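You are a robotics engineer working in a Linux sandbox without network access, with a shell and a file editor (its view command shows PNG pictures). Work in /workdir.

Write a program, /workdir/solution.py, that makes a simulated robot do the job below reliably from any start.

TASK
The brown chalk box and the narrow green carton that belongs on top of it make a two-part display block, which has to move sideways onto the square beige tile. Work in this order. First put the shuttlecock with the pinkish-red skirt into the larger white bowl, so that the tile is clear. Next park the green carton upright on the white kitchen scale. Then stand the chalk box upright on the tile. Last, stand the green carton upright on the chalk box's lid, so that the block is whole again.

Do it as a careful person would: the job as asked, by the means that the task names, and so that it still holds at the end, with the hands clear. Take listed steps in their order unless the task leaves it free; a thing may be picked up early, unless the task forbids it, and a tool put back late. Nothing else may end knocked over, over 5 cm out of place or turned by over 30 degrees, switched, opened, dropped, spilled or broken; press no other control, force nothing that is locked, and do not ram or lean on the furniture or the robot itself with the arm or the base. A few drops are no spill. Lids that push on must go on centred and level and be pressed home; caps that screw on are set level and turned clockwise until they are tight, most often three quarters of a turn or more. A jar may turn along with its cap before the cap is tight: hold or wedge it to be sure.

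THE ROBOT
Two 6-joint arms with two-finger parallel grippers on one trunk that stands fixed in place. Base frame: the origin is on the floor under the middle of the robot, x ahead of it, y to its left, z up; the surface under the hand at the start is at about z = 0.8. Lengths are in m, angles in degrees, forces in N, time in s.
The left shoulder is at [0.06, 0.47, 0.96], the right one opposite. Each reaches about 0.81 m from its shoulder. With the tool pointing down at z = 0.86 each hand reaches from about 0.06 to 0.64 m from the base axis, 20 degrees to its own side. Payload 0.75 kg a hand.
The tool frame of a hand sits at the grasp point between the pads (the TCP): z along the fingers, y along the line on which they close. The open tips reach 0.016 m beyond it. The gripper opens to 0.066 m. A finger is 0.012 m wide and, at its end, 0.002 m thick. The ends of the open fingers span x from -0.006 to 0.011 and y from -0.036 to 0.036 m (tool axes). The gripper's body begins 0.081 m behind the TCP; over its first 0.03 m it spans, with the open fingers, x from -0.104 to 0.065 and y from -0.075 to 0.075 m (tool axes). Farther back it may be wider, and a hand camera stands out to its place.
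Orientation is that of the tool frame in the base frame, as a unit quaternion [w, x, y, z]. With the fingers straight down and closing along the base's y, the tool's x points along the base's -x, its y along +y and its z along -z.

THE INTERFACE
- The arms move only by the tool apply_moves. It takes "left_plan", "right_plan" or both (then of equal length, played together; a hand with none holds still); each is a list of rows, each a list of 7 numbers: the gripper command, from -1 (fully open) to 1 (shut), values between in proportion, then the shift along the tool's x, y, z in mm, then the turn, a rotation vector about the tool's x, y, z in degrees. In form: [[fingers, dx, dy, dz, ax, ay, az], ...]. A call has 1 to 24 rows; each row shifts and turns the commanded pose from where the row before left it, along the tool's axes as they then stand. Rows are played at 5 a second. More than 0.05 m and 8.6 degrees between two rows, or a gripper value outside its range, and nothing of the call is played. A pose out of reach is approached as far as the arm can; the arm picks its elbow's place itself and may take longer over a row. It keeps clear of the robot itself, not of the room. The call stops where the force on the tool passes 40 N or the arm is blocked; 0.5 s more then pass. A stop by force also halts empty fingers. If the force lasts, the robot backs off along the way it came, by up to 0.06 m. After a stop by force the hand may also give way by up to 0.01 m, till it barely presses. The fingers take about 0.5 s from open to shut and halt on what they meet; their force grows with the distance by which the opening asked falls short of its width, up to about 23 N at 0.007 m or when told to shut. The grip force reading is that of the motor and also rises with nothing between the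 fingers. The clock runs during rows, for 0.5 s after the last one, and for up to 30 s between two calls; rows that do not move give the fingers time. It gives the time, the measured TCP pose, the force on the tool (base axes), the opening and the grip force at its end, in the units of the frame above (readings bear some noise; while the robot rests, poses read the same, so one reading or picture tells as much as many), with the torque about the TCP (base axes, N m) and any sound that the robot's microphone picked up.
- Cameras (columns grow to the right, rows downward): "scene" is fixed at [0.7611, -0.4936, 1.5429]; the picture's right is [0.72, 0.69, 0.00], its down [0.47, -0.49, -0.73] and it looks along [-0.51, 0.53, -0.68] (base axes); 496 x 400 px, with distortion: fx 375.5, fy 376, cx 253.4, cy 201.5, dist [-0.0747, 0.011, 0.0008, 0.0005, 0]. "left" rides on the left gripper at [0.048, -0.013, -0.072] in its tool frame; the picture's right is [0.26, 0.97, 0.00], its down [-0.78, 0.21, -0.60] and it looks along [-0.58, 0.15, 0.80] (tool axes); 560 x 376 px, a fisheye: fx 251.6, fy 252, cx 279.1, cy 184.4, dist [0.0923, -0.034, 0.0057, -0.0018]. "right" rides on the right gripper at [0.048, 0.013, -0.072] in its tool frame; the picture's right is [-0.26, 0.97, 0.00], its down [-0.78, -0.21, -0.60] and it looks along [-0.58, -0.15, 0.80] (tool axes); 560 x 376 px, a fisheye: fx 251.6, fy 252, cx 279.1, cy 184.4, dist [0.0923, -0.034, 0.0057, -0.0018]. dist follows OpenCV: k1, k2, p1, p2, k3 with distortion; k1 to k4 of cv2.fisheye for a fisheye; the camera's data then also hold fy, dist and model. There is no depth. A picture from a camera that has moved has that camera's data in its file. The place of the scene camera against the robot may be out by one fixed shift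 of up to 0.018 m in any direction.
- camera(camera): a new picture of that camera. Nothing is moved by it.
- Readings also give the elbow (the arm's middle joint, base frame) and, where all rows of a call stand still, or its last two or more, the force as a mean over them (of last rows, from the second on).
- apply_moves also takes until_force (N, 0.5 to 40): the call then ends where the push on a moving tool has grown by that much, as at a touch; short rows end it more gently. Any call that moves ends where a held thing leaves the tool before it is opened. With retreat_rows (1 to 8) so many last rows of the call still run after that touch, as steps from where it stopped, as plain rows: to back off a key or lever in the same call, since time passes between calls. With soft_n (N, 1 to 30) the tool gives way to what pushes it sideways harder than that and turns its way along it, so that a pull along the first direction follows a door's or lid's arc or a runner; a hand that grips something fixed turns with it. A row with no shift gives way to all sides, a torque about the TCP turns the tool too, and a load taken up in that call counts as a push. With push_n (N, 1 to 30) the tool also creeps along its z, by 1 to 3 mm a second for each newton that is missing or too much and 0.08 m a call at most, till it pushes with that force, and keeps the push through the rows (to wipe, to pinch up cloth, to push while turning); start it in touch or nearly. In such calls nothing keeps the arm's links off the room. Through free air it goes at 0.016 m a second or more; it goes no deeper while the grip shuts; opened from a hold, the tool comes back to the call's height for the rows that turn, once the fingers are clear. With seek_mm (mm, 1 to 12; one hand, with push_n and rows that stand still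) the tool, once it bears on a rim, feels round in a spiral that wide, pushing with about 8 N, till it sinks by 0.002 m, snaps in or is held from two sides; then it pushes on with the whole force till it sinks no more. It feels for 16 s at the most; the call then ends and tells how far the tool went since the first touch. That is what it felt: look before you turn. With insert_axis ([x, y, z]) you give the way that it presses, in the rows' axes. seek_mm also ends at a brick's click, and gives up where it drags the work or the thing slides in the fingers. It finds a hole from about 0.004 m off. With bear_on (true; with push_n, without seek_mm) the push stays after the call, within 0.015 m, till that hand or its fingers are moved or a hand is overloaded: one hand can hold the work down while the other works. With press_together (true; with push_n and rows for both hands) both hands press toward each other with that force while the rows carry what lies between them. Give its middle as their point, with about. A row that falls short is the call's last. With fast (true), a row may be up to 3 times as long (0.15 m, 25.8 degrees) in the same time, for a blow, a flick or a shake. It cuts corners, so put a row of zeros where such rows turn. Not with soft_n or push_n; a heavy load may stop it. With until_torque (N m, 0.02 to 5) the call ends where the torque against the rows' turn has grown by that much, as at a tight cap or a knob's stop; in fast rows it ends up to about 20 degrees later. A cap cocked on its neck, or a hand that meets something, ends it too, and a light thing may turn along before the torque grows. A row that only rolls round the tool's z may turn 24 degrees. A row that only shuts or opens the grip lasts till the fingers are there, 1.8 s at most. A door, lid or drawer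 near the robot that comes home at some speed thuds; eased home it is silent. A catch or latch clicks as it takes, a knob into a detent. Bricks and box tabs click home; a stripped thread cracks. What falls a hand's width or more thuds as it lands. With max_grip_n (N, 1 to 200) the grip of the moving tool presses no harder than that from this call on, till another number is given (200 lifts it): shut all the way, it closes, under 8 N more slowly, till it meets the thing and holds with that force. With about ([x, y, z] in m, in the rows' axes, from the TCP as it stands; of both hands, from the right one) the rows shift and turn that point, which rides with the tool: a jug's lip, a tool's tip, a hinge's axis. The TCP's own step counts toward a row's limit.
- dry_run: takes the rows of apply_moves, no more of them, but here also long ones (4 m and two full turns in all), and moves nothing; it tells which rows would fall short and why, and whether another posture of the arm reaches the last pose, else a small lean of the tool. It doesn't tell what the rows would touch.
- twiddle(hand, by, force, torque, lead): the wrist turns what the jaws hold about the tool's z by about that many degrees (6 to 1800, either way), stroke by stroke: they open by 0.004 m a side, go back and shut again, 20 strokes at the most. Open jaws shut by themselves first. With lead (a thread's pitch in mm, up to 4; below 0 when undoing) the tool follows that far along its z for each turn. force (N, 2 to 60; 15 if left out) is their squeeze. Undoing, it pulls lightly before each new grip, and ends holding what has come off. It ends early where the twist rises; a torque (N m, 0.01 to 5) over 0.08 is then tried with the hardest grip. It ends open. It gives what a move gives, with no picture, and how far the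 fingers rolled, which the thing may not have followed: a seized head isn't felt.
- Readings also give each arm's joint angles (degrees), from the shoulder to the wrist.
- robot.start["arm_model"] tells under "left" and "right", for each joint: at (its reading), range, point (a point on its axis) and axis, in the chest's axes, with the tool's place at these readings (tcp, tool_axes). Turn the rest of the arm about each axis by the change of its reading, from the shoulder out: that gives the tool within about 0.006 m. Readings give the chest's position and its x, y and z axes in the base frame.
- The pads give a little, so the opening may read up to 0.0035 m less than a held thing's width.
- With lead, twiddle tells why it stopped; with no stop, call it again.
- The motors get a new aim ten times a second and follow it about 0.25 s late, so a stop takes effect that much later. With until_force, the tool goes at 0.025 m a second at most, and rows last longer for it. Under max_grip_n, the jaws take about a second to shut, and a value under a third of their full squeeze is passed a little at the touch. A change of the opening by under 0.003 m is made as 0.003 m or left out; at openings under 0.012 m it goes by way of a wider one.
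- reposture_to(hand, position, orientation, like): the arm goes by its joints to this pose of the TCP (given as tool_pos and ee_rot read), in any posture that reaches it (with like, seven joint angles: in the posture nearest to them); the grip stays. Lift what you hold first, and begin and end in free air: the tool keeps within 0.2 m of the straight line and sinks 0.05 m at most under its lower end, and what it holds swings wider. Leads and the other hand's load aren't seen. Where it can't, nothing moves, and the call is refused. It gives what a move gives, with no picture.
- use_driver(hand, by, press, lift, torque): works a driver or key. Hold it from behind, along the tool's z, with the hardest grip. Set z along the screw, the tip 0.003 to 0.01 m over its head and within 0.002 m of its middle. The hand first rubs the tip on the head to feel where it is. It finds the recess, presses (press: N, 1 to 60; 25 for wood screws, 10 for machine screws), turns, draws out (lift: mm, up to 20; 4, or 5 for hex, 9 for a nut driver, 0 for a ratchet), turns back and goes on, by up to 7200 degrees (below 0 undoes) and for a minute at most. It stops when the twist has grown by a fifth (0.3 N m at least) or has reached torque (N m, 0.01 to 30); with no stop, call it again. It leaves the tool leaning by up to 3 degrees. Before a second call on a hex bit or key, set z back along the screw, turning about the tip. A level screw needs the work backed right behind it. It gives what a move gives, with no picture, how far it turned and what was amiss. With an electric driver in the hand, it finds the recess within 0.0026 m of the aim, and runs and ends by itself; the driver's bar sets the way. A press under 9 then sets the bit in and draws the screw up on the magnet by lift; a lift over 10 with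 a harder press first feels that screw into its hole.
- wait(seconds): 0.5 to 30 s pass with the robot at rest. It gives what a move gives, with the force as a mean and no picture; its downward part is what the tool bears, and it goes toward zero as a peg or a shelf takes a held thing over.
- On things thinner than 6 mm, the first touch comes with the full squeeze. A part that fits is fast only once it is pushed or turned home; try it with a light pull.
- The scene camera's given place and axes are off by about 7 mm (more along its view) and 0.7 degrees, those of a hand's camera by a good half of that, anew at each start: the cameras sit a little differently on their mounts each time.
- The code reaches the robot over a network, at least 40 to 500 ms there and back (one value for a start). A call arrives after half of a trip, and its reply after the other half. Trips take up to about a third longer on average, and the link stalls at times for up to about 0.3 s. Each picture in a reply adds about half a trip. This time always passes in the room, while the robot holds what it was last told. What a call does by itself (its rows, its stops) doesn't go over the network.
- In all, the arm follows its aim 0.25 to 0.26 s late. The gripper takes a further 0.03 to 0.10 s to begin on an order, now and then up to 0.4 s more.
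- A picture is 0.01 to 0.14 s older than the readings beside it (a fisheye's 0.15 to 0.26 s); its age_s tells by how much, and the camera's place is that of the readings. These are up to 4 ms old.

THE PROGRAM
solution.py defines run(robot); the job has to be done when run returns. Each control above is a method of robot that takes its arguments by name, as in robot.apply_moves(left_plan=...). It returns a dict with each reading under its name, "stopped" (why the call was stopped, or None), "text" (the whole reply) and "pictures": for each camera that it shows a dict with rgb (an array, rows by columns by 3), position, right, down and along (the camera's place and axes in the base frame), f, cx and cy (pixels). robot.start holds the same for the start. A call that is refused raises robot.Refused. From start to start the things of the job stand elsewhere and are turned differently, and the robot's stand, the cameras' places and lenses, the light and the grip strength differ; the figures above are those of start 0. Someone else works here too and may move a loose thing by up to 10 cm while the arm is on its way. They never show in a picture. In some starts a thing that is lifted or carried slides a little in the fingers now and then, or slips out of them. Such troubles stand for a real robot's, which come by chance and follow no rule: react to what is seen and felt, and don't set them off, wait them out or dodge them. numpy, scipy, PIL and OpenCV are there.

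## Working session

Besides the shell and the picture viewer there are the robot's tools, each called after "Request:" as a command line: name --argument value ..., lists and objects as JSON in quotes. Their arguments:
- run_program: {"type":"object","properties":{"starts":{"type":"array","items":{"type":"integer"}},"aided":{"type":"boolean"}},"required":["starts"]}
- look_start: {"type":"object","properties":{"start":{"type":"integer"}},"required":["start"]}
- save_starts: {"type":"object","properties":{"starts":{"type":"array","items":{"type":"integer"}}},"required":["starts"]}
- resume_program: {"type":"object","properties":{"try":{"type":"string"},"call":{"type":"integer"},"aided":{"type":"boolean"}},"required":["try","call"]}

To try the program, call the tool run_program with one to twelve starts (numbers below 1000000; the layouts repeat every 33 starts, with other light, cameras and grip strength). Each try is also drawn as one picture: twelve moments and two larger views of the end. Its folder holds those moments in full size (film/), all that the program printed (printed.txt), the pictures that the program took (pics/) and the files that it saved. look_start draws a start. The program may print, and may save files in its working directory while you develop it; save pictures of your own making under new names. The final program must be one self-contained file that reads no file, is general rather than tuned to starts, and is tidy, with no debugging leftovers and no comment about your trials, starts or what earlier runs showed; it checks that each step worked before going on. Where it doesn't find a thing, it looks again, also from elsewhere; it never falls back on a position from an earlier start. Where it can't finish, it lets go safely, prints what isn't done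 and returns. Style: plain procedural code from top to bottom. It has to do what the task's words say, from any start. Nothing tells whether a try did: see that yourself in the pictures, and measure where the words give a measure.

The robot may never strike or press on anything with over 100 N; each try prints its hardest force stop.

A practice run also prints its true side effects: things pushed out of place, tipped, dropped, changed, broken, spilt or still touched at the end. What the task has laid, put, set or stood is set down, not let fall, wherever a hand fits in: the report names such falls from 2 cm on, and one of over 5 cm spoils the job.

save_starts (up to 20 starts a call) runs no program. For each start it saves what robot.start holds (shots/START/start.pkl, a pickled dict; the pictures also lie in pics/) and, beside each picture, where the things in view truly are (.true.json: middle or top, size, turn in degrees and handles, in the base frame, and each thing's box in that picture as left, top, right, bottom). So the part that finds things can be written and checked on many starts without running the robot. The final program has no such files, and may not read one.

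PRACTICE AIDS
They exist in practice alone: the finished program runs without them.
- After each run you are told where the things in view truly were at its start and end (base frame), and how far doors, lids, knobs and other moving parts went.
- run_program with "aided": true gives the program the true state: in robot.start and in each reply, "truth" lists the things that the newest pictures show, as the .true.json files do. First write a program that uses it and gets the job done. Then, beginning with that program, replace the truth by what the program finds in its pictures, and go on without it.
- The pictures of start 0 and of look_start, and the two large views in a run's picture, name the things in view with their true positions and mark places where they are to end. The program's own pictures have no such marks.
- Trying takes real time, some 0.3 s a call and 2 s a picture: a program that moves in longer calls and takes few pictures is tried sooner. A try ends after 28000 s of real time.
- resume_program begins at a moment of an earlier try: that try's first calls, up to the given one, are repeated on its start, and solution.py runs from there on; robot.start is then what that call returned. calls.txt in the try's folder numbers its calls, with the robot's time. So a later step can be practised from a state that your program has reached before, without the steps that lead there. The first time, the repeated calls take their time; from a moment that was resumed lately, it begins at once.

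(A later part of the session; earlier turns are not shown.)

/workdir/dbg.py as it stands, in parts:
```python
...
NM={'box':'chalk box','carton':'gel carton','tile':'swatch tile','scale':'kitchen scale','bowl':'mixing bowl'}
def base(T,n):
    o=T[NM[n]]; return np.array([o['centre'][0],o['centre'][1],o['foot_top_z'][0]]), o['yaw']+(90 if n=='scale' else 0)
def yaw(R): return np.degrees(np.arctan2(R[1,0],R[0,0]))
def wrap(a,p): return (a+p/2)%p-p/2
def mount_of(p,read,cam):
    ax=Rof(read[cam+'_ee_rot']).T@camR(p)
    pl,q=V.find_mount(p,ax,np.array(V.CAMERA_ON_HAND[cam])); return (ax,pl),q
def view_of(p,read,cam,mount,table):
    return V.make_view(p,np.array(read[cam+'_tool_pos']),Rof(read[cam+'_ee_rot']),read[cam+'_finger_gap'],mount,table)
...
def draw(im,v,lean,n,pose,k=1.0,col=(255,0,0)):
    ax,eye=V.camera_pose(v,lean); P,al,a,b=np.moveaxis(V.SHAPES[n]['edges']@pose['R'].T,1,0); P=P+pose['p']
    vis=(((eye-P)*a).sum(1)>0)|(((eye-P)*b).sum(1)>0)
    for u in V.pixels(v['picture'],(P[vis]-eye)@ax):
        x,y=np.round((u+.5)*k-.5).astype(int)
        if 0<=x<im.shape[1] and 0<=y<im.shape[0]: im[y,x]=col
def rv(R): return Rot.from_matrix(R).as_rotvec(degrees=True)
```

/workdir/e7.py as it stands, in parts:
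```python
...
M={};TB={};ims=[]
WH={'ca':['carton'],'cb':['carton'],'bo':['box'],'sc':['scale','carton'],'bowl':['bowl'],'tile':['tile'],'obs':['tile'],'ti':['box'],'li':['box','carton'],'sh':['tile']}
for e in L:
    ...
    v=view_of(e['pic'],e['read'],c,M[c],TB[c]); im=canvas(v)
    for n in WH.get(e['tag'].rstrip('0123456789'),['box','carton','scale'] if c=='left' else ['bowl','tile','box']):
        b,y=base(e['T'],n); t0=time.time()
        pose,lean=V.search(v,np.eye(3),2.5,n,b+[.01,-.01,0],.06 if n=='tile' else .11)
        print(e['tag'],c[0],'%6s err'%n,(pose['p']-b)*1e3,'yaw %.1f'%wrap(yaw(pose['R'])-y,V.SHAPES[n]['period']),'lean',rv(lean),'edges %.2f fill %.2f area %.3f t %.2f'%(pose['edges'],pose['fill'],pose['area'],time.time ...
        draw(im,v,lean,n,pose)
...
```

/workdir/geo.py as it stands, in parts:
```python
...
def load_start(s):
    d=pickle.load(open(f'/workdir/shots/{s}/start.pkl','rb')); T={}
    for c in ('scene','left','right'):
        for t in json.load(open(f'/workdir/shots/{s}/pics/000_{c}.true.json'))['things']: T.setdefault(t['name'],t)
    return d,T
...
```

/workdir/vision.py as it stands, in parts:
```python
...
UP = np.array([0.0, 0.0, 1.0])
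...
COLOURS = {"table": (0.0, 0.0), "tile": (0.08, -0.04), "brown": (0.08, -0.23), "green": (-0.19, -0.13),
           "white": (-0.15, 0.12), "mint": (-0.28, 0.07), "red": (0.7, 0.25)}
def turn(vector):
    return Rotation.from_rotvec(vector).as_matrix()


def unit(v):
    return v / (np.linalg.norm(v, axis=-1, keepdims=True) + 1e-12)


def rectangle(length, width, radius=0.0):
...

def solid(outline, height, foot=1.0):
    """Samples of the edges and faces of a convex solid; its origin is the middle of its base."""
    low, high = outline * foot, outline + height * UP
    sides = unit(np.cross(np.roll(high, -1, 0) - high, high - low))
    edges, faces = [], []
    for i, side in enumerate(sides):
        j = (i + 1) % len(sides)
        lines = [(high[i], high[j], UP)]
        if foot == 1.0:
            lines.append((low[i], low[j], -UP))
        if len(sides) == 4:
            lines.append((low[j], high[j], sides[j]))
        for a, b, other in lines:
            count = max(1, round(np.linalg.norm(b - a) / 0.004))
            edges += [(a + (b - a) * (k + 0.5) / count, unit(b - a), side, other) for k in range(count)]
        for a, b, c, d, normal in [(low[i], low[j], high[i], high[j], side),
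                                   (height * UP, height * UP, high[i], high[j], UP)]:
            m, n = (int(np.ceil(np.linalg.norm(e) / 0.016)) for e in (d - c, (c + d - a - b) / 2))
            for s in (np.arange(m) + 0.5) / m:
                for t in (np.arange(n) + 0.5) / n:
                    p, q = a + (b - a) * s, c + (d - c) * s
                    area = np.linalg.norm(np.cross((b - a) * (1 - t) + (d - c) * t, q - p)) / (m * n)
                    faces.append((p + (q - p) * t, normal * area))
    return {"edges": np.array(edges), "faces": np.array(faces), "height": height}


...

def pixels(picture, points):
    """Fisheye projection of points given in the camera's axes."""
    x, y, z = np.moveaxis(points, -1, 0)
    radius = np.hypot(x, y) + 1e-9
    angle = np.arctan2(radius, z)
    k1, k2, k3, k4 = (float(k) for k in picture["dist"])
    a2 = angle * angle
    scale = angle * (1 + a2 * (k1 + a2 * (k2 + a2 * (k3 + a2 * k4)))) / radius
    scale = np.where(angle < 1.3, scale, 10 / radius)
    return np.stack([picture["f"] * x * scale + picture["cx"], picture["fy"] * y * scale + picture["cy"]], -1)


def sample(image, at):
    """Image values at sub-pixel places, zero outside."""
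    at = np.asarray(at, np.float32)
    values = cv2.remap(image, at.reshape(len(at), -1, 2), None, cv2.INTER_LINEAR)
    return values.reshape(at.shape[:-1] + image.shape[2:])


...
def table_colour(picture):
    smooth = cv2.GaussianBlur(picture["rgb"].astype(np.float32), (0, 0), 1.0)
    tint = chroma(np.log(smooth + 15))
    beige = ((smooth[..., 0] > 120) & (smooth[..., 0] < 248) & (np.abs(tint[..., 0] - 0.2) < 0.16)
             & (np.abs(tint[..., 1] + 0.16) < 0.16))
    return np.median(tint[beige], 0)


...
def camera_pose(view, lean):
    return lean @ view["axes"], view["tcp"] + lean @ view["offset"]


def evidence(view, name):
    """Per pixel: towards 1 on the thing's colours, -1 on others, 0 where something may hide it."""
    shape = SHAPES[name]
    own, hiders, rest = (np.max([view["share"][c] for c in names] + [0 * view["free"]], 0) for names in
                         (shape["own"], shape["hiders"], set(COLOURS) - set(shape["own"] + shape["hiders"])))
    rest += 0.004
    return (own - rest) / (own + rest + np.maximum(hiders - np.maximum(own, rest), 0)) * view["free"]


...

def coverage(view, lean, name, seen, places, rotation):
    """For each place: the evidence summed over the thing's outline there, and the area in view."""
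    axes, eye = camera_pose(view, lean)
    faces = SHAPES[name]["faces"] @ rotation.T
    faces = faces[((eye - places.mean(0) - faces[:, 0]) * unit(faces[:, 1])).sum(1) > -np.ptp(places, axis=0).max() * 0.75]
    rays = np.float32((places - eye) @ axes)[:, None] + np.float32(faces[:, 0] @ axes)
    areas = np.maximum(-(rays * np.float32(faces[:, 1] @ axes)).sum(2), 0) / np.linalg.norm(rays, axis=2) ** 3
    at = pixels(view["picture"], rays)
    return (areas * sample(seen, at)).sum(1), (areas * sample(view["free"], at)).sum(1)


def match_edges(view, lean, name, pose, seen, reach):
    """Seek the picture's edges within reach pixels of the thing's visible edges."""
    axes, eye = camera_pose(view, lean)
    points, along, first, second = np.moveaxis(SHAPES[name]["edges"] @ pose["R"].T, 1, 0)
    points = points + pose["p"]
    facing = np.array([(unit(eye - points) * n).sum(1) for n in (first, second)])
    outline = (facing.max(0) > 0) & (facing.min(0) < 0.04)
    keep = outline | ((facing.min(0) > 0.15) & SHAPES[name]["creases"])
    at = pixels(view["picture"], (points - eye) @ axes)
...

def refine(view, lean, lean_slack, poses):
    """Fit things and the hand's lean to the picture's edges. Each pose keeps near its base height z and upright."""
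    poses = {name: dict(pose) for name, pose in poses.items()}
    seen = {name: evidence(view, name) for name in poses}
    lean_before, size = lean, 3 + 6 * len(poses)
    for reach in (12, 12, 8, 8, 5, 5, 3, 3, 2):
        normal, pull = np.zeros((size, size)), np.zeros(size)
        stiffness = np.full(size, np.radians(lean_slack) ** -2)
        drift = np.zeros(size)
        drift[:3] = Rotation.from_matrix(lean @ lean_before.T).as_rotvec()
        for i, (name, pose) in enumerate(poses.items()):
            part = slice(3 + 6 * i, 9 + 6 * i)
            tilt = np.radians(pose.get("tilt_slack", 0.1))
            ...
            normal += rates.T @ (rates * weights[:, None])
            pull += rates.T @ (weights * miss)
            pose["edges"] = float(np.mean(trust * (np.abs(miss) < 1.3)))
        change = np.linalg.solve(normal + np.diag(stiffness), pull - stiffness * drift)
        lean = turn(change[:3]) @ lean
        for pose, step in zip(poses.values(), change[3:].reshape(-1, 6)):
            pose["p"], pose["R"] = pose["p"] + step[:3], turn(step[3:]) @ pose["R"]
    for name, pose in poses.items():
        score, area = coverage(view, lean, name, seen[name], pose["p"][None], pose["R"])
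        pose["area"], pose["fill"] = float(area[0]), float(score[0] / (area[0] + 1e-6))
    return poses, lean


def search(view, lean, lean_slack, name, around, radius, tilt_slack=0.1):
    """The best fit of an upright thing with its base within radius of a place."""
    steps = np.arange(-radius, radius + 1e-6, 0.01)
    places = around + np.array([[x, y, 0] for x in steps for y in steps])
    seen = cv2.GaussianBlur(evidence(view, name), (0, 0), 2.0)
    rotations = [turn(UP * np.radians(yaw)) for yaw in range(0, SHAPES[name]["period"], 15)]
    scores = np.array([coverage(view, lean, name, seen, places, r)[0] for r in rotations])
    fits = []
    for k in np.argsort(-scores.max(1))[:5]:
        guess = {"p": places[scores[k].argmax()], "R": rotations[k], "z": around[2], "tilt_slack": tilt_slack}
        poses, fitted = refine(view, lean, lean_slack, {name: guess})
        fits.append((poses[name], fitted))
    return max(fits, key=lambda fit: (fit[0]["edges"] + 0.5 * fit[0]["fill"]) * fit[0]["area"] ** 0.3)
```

View /workdir/v/a.png

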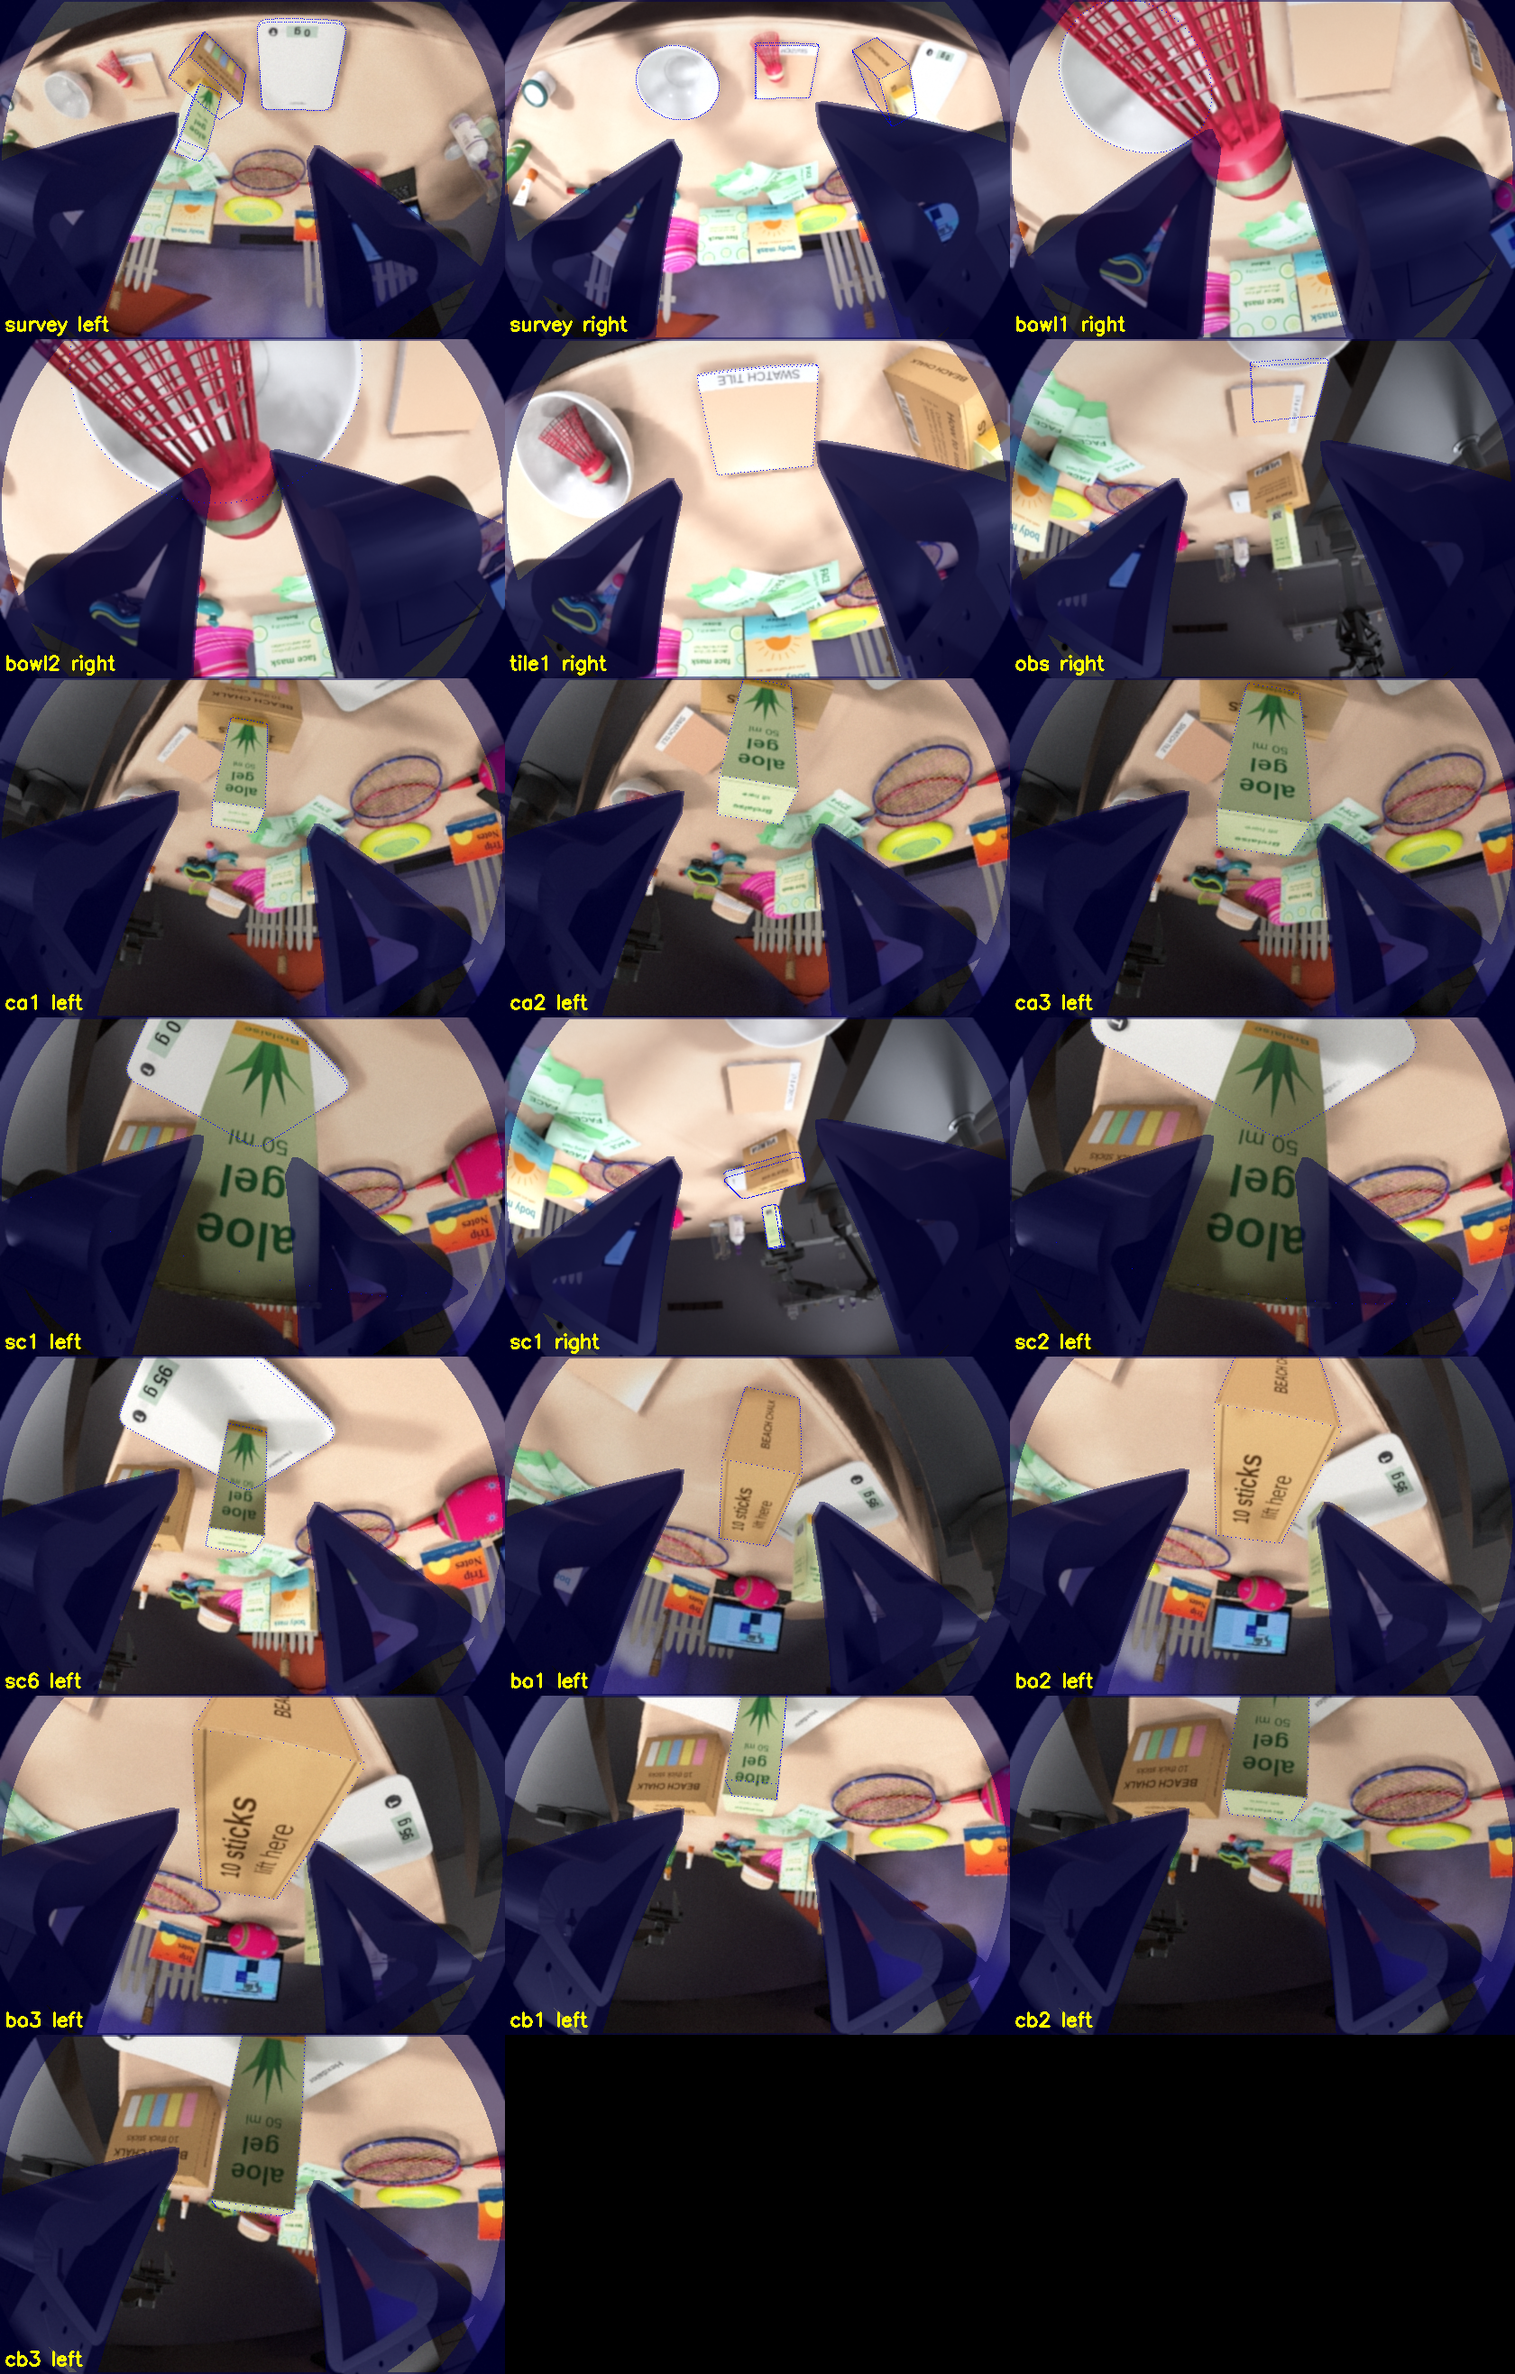

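```bash
cd /workdir; python3 - <<'E'
s=open('vision.py').read()
a=s.index('def solid('); b=s.index('def pixels(')
s=s[:a]+'''def solid(outline, profile, rotation=np.eye(3), shift=(0, 0, 0)):
    """Samples of a solid made of rings: the outline, scaled, at each (height, scale) of the profile.

    edges holds point, direction and both face normals; faces holds point and normal times area.
    """
    profile = [(profile[0][0], 1e-3)] + profile + [(profile[-1][0], 1e-3)]
    rings = np.array([outline * scale + height * UP for height, scale in profile])
    following = np.roll(rings, -1, 1)
    normals = unit(np.cross(following[1:] - rings[:-1], rings[1:] - following[:-1]))
    edges, faces = [], []
    for k, i in np.ndindex(normals.shape[:2]):
        a, b, c, d, normal = rings[k, i], following[k, i], rings[k + 1, i], following[k + 1, i], normals[k, i]
        for start, end, other in [(a, c, normals[k, i - 1]), (a, b, normals[max(k - 1, 0), i])]:
            if normal @ other < 0.999:
                count = max(1, round(np.linalg.norm(end - start) / 0.004))
                edges += [(start + (end - start) * (j + 0.5) / count, unit(end - start), normal, other)
                          for j in range(count)]
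        m, n = (int(np.ceil(np.linalg.norm(e) / 0.05)) for e in (b + d - a - c, c + d - a - b))
        for s, t in (np.array(list(np.ndindex(2 * m, n))) + 0.5) / [2 * m, n]:
            p, q = a + (b - a) * s, c + (d - c) * s
            area = np.linalg.norm(np.cross((b - a) * (1 - t) + (d - c) * t, q - p)) / (2 * m * n)
            faces.append((p + (q - p) * t, normal * area))
    edges, faces = np.array(edges) @ rotation.T, np.array(faces) @ rotation.T
    edges[:, 0] += shift
    faces[:, 0] += shift
    return {"edges": edges, "faces": faces, "creases": len(outline) == 4}


def block(length, width, height, radius=0.0):
    return dict(solid(rectangle(length, width, radius), [(0, 1), (height, 1)]), size=(length, width, height))


def circle(count):
    angles = np.arange(count) * 2 * np.pi / count
    return np.stack([np.cos(angles), np.sin(angles), 0 * angles], 1)


# Each origin is the middle of the base; the shuttlecock's lies under its cork, with x towards the tip.
SHAPES = {
    "box": dict(block(0.130, 0.060, 0.118), colour="brown", hiders=["green"], period=180),
    "carton": dict(block(0.046, 0.040, 0.137), colour="green", hiders=[], period=180),
    "tile": dict(block(0.120, 0.120, 0.012), colour="tile", hiders=["white", "red", "brown", "green"], period=90),
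    "scale": dict(block(0.220, 0.170, 0.018, 0.018), colour="white", hiders=["brown", "green"], period=180),
    "bowl": dict(solid(circle(24), [(0, 0.034), (0.015, 0.051), (0.04, 0.066), (0.068, 0.075)]),
                 colour="white", hiders=["red"], period=1),
    "shuttlecock": dict(solid(circle(16), [(-0.069, 0.0265), (-0.0105, 0.013), (-0.01, 0.0165), (0.009, 0.0165),
                                           (0.017, 0.0143), (0.023, 0.008), (0.025, 0.002)],
                              turn([0, np.radians(95), 0]), (0, 0, 0.0175)), colour="red", hiders=[], period=360),
}


'''+s[b:]
s=s.replace('''                         (shape["own"], shape["hiders"], set(COLOURS) - set(shape["own"] + shape["hiders"])))
    rest += 0.004
    return (own - rest) / (own + rest + np.maximum(hiders - np.maximum(own, rest), 0)) * view["free"]
''','''                         ([shape["colour"]], shape["hiders"], set(COLOURS) - {shape["colour"], *shape["hiders"]}))
    rest += 0.004
    seen = (own - rest) / (own + rest + np.maximum(hiders - np.maximum(own, rest), 0))
    if name == "shuttlecock":
        seen = cv2.morphologyEx(seen, cv2.MORPH_CLOSE, cv2.getStructuringElement(cv2.MORPH_ELLIPSE, (13, 13)))
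    return seen * view["free"]
''')
a=s.index('def coverage('); b=s.index('def match_edges(')
s=s[:a]+'''def edge_field(view, blur):
    """Sharp edges as doubled-angle vectors of their normals, spread over blur pixels."""
    smooth = cv2.GaussianBlur(view["contrast"], (0, 0), 0.9)
    smooth -= cv2.GaussianBlur(smooth, (0, 0), 4.0)
    gx, gy = (cv2.Sobel(smooth, cv2.CV_32F, dx, 1 - dx) / 8 for dx in (1, 0))
    field = np.dstack([(gx * gx - gy * gy).sum(2), 2 * (gx * gy).sum(2)])
    power = np.linalg.norm(field, axis=2)
    field *= (view["free"] / (cv2.dilate(power, np.ones((9, 9), np.uint8)) + 0.012))[..., None]
    field = cv2.GaussianBlur(field, (0, 0), blur) * blur
    return field / np.maximum(np.linalg.norm(field, axis=2, keepdims=True), 1)


def coverage(view, lean, name, seen, places, rotation):
    """For each place: the mean evidence over the thing's outline there, and the share of it in view."""
    axes, eye = camera_pose(view, lean)
    points, normals = np.float32(np.moveaxis(SHAPES[name]["faces"] @ rotation.T @ axes, 1, 0))
    rays = np.float32((places - eye) @ axes)[:, None] + points
    areas = np.maximum(-np.einsum("pij,ij->pi", rays, normals), 0) / np.einsum("pij,pij->pi", rays, rays) ** 1.5
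    areas /= areas.sum(1, keepdims=True) + 1e-9
    at = pixels(view["picture"], rays)
    return (areas * sample(seen, at)).sum(1), (areas * sample(view["free"], at)).sum(1)


def outline_score(view, lean, name, field, places, rotation):
    """For each place: how well the picture's edges follow the thing's outline there."""
    axes, eye = camera_pose(view, lean)
    edges = SHAPES[name]["edges"]
    points, along, first, second = np.float32(np.moveaxis(edges[::len(edges) // 110 + 1] @ rotation.T @ axes, 1, 0))
    rays = np.float32((places - eye) @ axes)[:, None] + points
    outline = np.einsum("pij,ij->pi", rays, first) * np.einsum("pij,ij->pi", rays, second) < 0
    place, edge = np.nonzero(outline)
    at = pixels(view["picture"], rays[outline])
    tx, ty = unit(pixels(view["picture"], rays[outline] + 0.002 * along[edge]) - at).T
    found = sample(field, np.resize(at, (len(at) // 1000 + 1, 1000, 2))).reshape(-1, 2)[:len(at)]
    scores = found[:, 0] * (ty * ty - tx * tx) - found[:, 1] * 2 * tx * ty
    return np.bincount(place, scores, len(places)) / (outline.sum(1) + 1)


'''+s[b:]
s=s.replace('''        score, area = coverage(view, lean, name, seen[name], pose["p"][None], pose["R"])
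        pose["area"], pose["fill"] = float(area[0]), float(score[0] / (area[0] + 1e-6))
''','''        fill, shown = coverage(view, lean, name, seen[name], pose["p"][None], pose["R"])
        pose["shown"], pose["fill"] = float(shown[0]), float(fill[0] / (shown[0] + 1e-6))
        pose["score"] = (pose["edges"] + 0.5 * pose["fill"]) * pose["shown"] ** 0.3
''')
s=s.replace('''def refine(view, lean, lean_slack, poses):''','''def refine(view, lean, lean_slack, poses, seen):''').replace('''    seen = {name: evidence(view, name) for name in poses}
''','')
a=s.index('def search(')
s=s[:a]+'''def search(view, lean, lean_slack, name, around, radius, tilt_slack=0.1):
    """The best fit of an upright thing with its base within radius of a place."""
    steps = np.arange(-radius, radius + 1e-6, 0.01)
    places = around + np.array([[x, y, 0] for x in steps for y in steps if np.hypot(x, y) < radius + 0.005])
    middle = around + UP * SHAPES[name]["faces"][:, 0, 2].mean()
    blur = min(1.5 / np.linalg.norm(middle - camera_pose(view, lean)[1]), 10.0)
    seen, field = evidence(view, name), edge_field(view, blur)
    soft = cv2.GaussianBlur(seen, (0, 0), 2.0)
    rotations = [turn(UP * np.radians(yaw)) for yaw in range(0, SHAPES[name]["period"], 10)]
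    scores = np.array([coverage(view, lean, name, soft, places, r)[0] + outline_score(view, lean, name, field, places, r)
                       for r in rotations])
    fits = []
    for _ in range(8):
        k, i = np.unravel_index(scores.argmax(), scores.shape)
        guess = {"p": places[i], "R": rotations[k], "z": around[2], "tilt_slack": tilt_slack}
        poses, fitted = refine(view, lean, lean_slack, {name: guess}, {name: seen})
        fits.append((poses[name], fitted))
        scores[np.ix_(np.arange(k - 1, k + 2) % len(scores), np.linalg.norm(places - places[i], axis=1) < 0.016)] = -9
    return max(fits, key=lambda fit: fit[0]["score"])
'''
open('vision.py','w').write(s)
s=open('dbg.py').read()
s=s.replace("def base(T,n):\n","def base(T,n):\n    if n=='shuttlecock':\n        o=T['pink shuttlecock']; h=np.radians(o['yaw']+90); return np.array(o['centre'])+[.022*np.cos(h),.022*np.sin(h),-.019],o['yaw']+90\n")
s=s.replace("vis=(((eye-P)*a).sum(1)>0)|(((eye-P)*b).sum(1)>0)","fa,fb=((eye-P)*a).sum(1)>0,((eye-P)*b).sum(1)>0; vis=(fa|fb) if V.SHAPES[n]['creases'] else fa^fb")
s+='''
def rep(tag,n,pose,lean,b,y,t=0):
    print(tag,'%6s err'%n[:6],(pose['p']-b)*1e3,'yaw %.1f'%wrap(yaw(pose['R'])-y,V.SHAPES[n]['period']),'lean',rv(lean)[:2],'e %.2f f %.2f sh %.2f sc %.2f t %.1f'%(pose['edges'],pose['fill'],pose['shown'],pose['score'],t))
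'''
open('dbg.py','w').write(s)
s=open('e7.py').read()
a=s.index("        print(e['tag'],c[0]"); b=s.index("        draw(")
s=s[:a]+"        rep(e['tag']+' '+c[0],n,pose,lean,b,y,time.time()-t0)\n"+s[b:]
s=s.replace("'sh':['tile']","'sh':['shuttlecock','tile']").replace("['bowl','tile','box']","['bowl','tile','shuttlecock']")
open('e7.py','w').write(s)
E
cat > e6.py <<'E'
from dbg import *
import sys
print({n:(len(s['edges']),len(s['faces'])) for n,s in V.SHAPES.items()})
bad=0
for s in range(int(sys.argv[1]),int(sys.argv[2])):
    d,T=load_start(s); out=''
    for cam in('left','right'):
        p=d['pictures'][cam]; m,q=mount_of(p,d,cam)
        v=view_of(p,d,cam,m,V.table_colour(p))
        for n in (('box','scale','tile') if cam=='left' else ('bowl','tile','shuttlecock')):
            b,y=base(T,n); t0=time.time()
            pose,lean=V.search(v,np.eye(3),2.5,n,b+[.03,-.02,0],.12)
            e=np.linalg.norm((pose['p']-b)[:2])*1e3; ye=wrap(yaw(pose['R'])-y,V.SHAPES[n]['period'])
            out+='|%s%s %3.0f %3.0f %.2f %.2f %.1f '%('*' if e>40 or abs(ye)>12 else ' ',n[:3],e,ye,pose['edges'],pose['fill'],pose['shown'])
    print('%2d'%s,out)
E
time python3 e6.py 0 20;  python3 e7.py runs/003_start0 survey,sh1,sh2,sh3,bowl1,bowl2,tile,obs,ca1,ca2,ca3,bo1,bo3,cb1,cb2,cb3
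```

```text
{'box': (304, 276), 'carton': (224, 112), 'tile': (252, 184), 'scale': (432, 616), 'bowl': (816, 480), 'shuttlecock': (608, 352)}
 0 | box  23   1 0.61 0.48 1.0 | sca  20   3 0.98 0.82 1.0 | til  15   5 0.45 -0.15 1.0 | bow   4   0 0.97 0.76 0.9 | til  14  -0 0.50 0.04 1.0 |*shu  18  12 0.83 0.95 1.0 
 1 | box   3   1 0.68 0.41 1.0 | sca  23  -1 0.97 0.54 0.9 | til  11   1 0.53 0.17 1.0 | bow  31   0 0.99 0.65 1.0 | til  13  -5 0.51 0.16 1.0 | shu  21   9 0.84 0.95 1.0 
 2 | box   1   0 0.74 0.55 1.0 | sca   7   0 0.90 0.77 1.0 | til  17   1 0.50 0.26 1.0 | bow  23  -0 0.76 0.68 1.0 |*til  54  -2 0.52 0.23 0.7 |*shu  72  93 0.69 0.94 0.1 
 3 | box  31  -0 0.73 0.34 0.7 | sca   3  -1 0.92 0.69 0.9 |*til  50 -12 0.40 0.29 1.0 | bow   9  -0 1.00 0.96 0.8 | til  21  -3 0.73 0.46 1.0 | shu  25  10 0.82 0.94 1.0 
 4 | box   5   1 0.78 0.55 0.8 | sca  17   1 0.94 0.53 1.0 | til  15   2 0.54 0.36 1.0 | bow  22   0 1.00 0.94 0.8 |*til  45   5 0.64 0.58 0.9 |*shu  16  19 0.81 0.94 1.0 
 5 | box   6   1 0.75 0.56 0.8 | sca  10   1 0.98 0.72 1.0 | til  11   1 0.57 0.47 1.0 |*bow  43  -0 0.90 0.95 0.4 |*til  62  -2 0.52 0.42 1.0 |*shu  16  13 0.79 0.75 1.0 
 6 | box   5  -1 0.78 0.42 0.7 | sca   2  -1 0.96 0.71 0.9 | til   7  -0 0.53 0.37 0.8 | bow   4  -0 0.99 0.80 0.7 | til   7  -1 0.58 0.26 1.0 |*shu  11  13 0.79 0.88 1.0 
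 7 | box   4   1 0.82 0.71 0.7 | sca  13  -0 0.99 0.77 0.9 |*til  63  -1 0.61 0.54 1.0 | bow   3  -0 0.99 0.78 0.8 | til   7   1 0.70 0.42 1.0 |*shu   6  15 0.84 0.95 1.0 
 8 | box  12   2 0.72 0.43 0.9 | sca  13   1 0.88 0.86 1.0 | til   8   2 0.61 0.43 1.0 | bow  15  -0 0.99 0.93 0.9 | til   9  -3 0.84 0.50 1.0 | shu   6  10 0.82 0.91 1.0 
 9 | box  19  -3 0.63 0.56 0.9 | sca  12  -2 0.99 0.58 1.0 | til  18  -1 0.63 0.32 1.0 | bow  11  -0 1.00 0.80 0.6 | til   3   2 0.83 0.39 1.0 |*shu  22  14 0.81 0.95 1.0 
10 | box  30   3 0.79 0.18 0.5 | sca  20   1 0.99 0.76 1.0 |*til  74   3 0.50 0.48 1.0 | bow   5   0 0.96 0.92 0.9 | til  12   2 0.75 0.36 1.0 |*shu   9  16 0.84 0.94 1.0 
11 | box  11  -1 0.55 0.29 1.0 | sca  20  -0 1.00 0.87 0.9 | til   3  -0 0.63 0.43 1.0 | bow  12   0 1.00 0.88 0.6 | til   5   1 0.85 0.47 1.0 |*shu  11  16 0.79 0.94 1.0 
12 | box  20   2 0.73 0.26 1.0 | sca  38   1 0.96 0.37 1.0 | til   8   3 0.69 0.38 1.0 | bow  10  -0 0.97 0.49 0.4 | til   3  -1 0.74 0.30 0.9 |*shu   6  13 0.79 0.93 1.0 
13 | box   3   2 0.72 0.39 0.9 | sca  17   2 1.00 0.69 1.0 |*til  59   1 0.52 0.31 1.0 | bow  18   0 0.99 0.91 0.6 | til   3  -4 0.52 0.09 1.0 | shu   7  10 0.83 0.90 1.0 
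14 | box  11  -1 0.53 0.44 1.0 | sca   8  -1 1.00 0.33 1.0 | til   3  -1 0.57 0.12 1.0 |*bow  60   0 0.86 0.95 0.4 | til  22   2 0.54 0.09 0.3 |*shu  82 177 0.09 -0.85 0.0 
15 | box   5   3 0.79 0.61 0.9 | sca  17   2 0.98 0.72 0.8 | til  13   3 0.66 0.25 0.8 | bow   6   0 0.99 0.77 0.9 | til  13  -0 0.72 0.33 1.0 | shu  25  12 0.84 0.94 1.0 
16 |*box  71   0 0.80 0.65 0.6 | sca  23  -1 0.96 0.37 1.0 | til  36   1 0.34 0.38 0.7 | bow  16   0 1.00 0.93 0.9 | til  25  -0 0.79 0.36 1.0 |*shu  30  13 0.83 0.98 1.0 
17 | box   6  -2 0.64 0.44 1.0 | sca  17  -2 0.96 0.86 1.0 | til  33  -1 0.51 0.36 0.7 | bow   8   0 0.98 0.93 1.0 | til   2  -1 0.75 0.41 1.0 |*shu  10  12 0.83 0.99 1.0 
18 | box   8   1 0.69 0.54 0.9 | sca   5   1 0.99 0.47 0.8 | til  36   1 0.48 0.43 0.5 | bow   2  -0 1.00 0.92 1.0 | til   7   1 0.49 0.32 1.0 |*shu  10  15 0.79 0.98 1.0 
19 | box  11  -1 0.83 0.83 0.6 | sca   4   0 0.99 0.64 1.0 |*til  53  -2 0.46 0.46 1.0 | bow   7   0 1.00 0.93 0.9 | til   8   2 0.75 0.51 1.0 |*shu  13  16 0.80 0.98 1.0 
left [ 0.1 -0.  -0.1] 1.0
survey l    box err [ 6.8 18.4 -8.1] yaw 3.3 lean [ 0.2 -1.7] e 0.67 f 0.26 sh 1.00 sc 0.80 t 0.4
survey l carton err [-11.2  24.4 -11.6] yaw 2.1 lean [2.1 2.9] e 0.67 f 0.15 sh 0.94 sc 0.73 t 0.3
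survey l  scale err [16.7 15.2  1.5] yaw 3.5 lean [-0.6 -4.4] e 1.00 f 0.75 sh 1.00 sc 1.38 t 0.7
right [ 0.   0.  -0.1] 1.0
survey r   bowl err [-5.5 -7.8 -2.1] yaw -0.2 lean [0.8 1.5] e 1.00 f 0.76 sh 1.00 sc 1.38 t 0.2
survey r   tile err [ 2.7 -8.6 -0.8] yaw 0.1 lean [0.7 0.2] e 0.31 f 0.03 sh 1.00 sc 0.32 t 0.2
survey r shuttl err [ 5.2 -6.  -2.1] yaw 13.0 lean [0.4 0.2] e 0.83 f 0.88 sh 1.00 sc 1.27 t 0.6
sh1 r shuttl err [ 1.8 -4.7 -4.7] yaw 12.6 lean [-0.5  0.9] e 0.73 f 0.96 sh 0.98 sc 1.21 t 0.6
sh1 r   tile err [ 1.1 -4.4 -5.3] yaw -0.3 lean [1.6 1.1] e 0.48 f -0.04 sh 0.98 sc 0.46 t 0.2
sh2 r shuttl err [ 2.  -1.5 -2.8] yaw 12.9 lean [-0.9  0.9] e 0.64 f 0.99 sh 0.92 sc 1.10 t 0.6
sh2 r   tile err [ 2.9 -5.2 -3.7] yaw -0.6 lean [1.1 0.2] e 0.36 f 0.00 sh 0.91 sc 0.35 t 0.2
sh3 r shuttl err [ 7.   1.2 -3.8] yaw 7.2 lean [ 0.4 -4. ] e 0.33 f 0.75 sh 0.82 sc 0.67 t 0.6
sh3 r   tile err [20.6 -6.2 -3.1] yaw 0.7 lean [-0.1 -1.4] e 0.32 f 0.07 sh 0.84 sc 0.34 t 0.2
bowl1 r   bowl err [ 2.3 -1.3 -1.6] yaw 0.5 lean [ 1.9 -0.3] e 0.66 f 0.30 sh 1.00 sc 0.81 t 0.2
bowl2 r   bowl err [ 0.7 -6.  -2.8] yaw 0.5 lean [ 0.5 -0.2] e 0.73 f 0.38 sh 0.62 sc 0.80 t 0.2
tile1 r   tile err [ 5.8 -4.5 -5.1] yaw -0.1 lean [ 1.7 -0.6] e 0.52 f -0.09 sh 1.00 sc 0.47 t 0.2
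obs r   tile err [-4.  -0.5 -2.7] yaw 0.2 lean [ 1.3 -0.6] e 0.41 f -0.38 sh 1.00 sc 0.22 t 0.2
ca1 l carton err [-1.2 14.8 -8.9] yaw 3.3 lean [4.1 0.2] e 0.64 f 0.56 sh 1.00 sc 0.92 t 0.3
ca2 l carton err [ 2.2  7.2 -3.6] yaw 3.2 lean [ 1.  -2.6] e 0.88 f 0.60 sh 1.00 sc 1.18 t 0.3
ca3 l carton err [ 2.7  6.8 -3.8] yaw 3.9 lean [ 0.9 -2.5] e 0.85 f 0.79 sh 1.00 sc 1.25 t 0.3
bo1 l    box err [-0.9 14.7 -2.3] yaw 4.5 lean [-0.  -0.8] e 0.95 f 0.96 sh 1.00 sc 1.43 t 0.4
bo3 l    box err [ 1.3 10.5 -1.4] yaw 4.7 lean [ 0.9 -0.6] e 0.88 f 0.96 sh 0.90 sc 1.32 t 0.4
cb1 l carton err [ 7.2 -2.2 -0.5] yaw 2.5 lean [ 3.9 -2.2] e 0.95 f 0.73 sh 0.92 sc 1.28 t 0.3
cb2 l carton err [ 14.7 -16.8  -3.3] yaw -46.2 lean [ 2.6 -3.2] e 0.64 f 0.90 sh 0.82 sc 1.02 t 0.2
cb3 l carton err [ 6.6 -4.2  3.2] yaw -0.4 lean [ 2.5 -3.2] e 0.93 f 0.62 sh 0.96 sc 1.22 t 0.3
real	0m51.986s
user	0m52.014s
sys	0m1.197s
```

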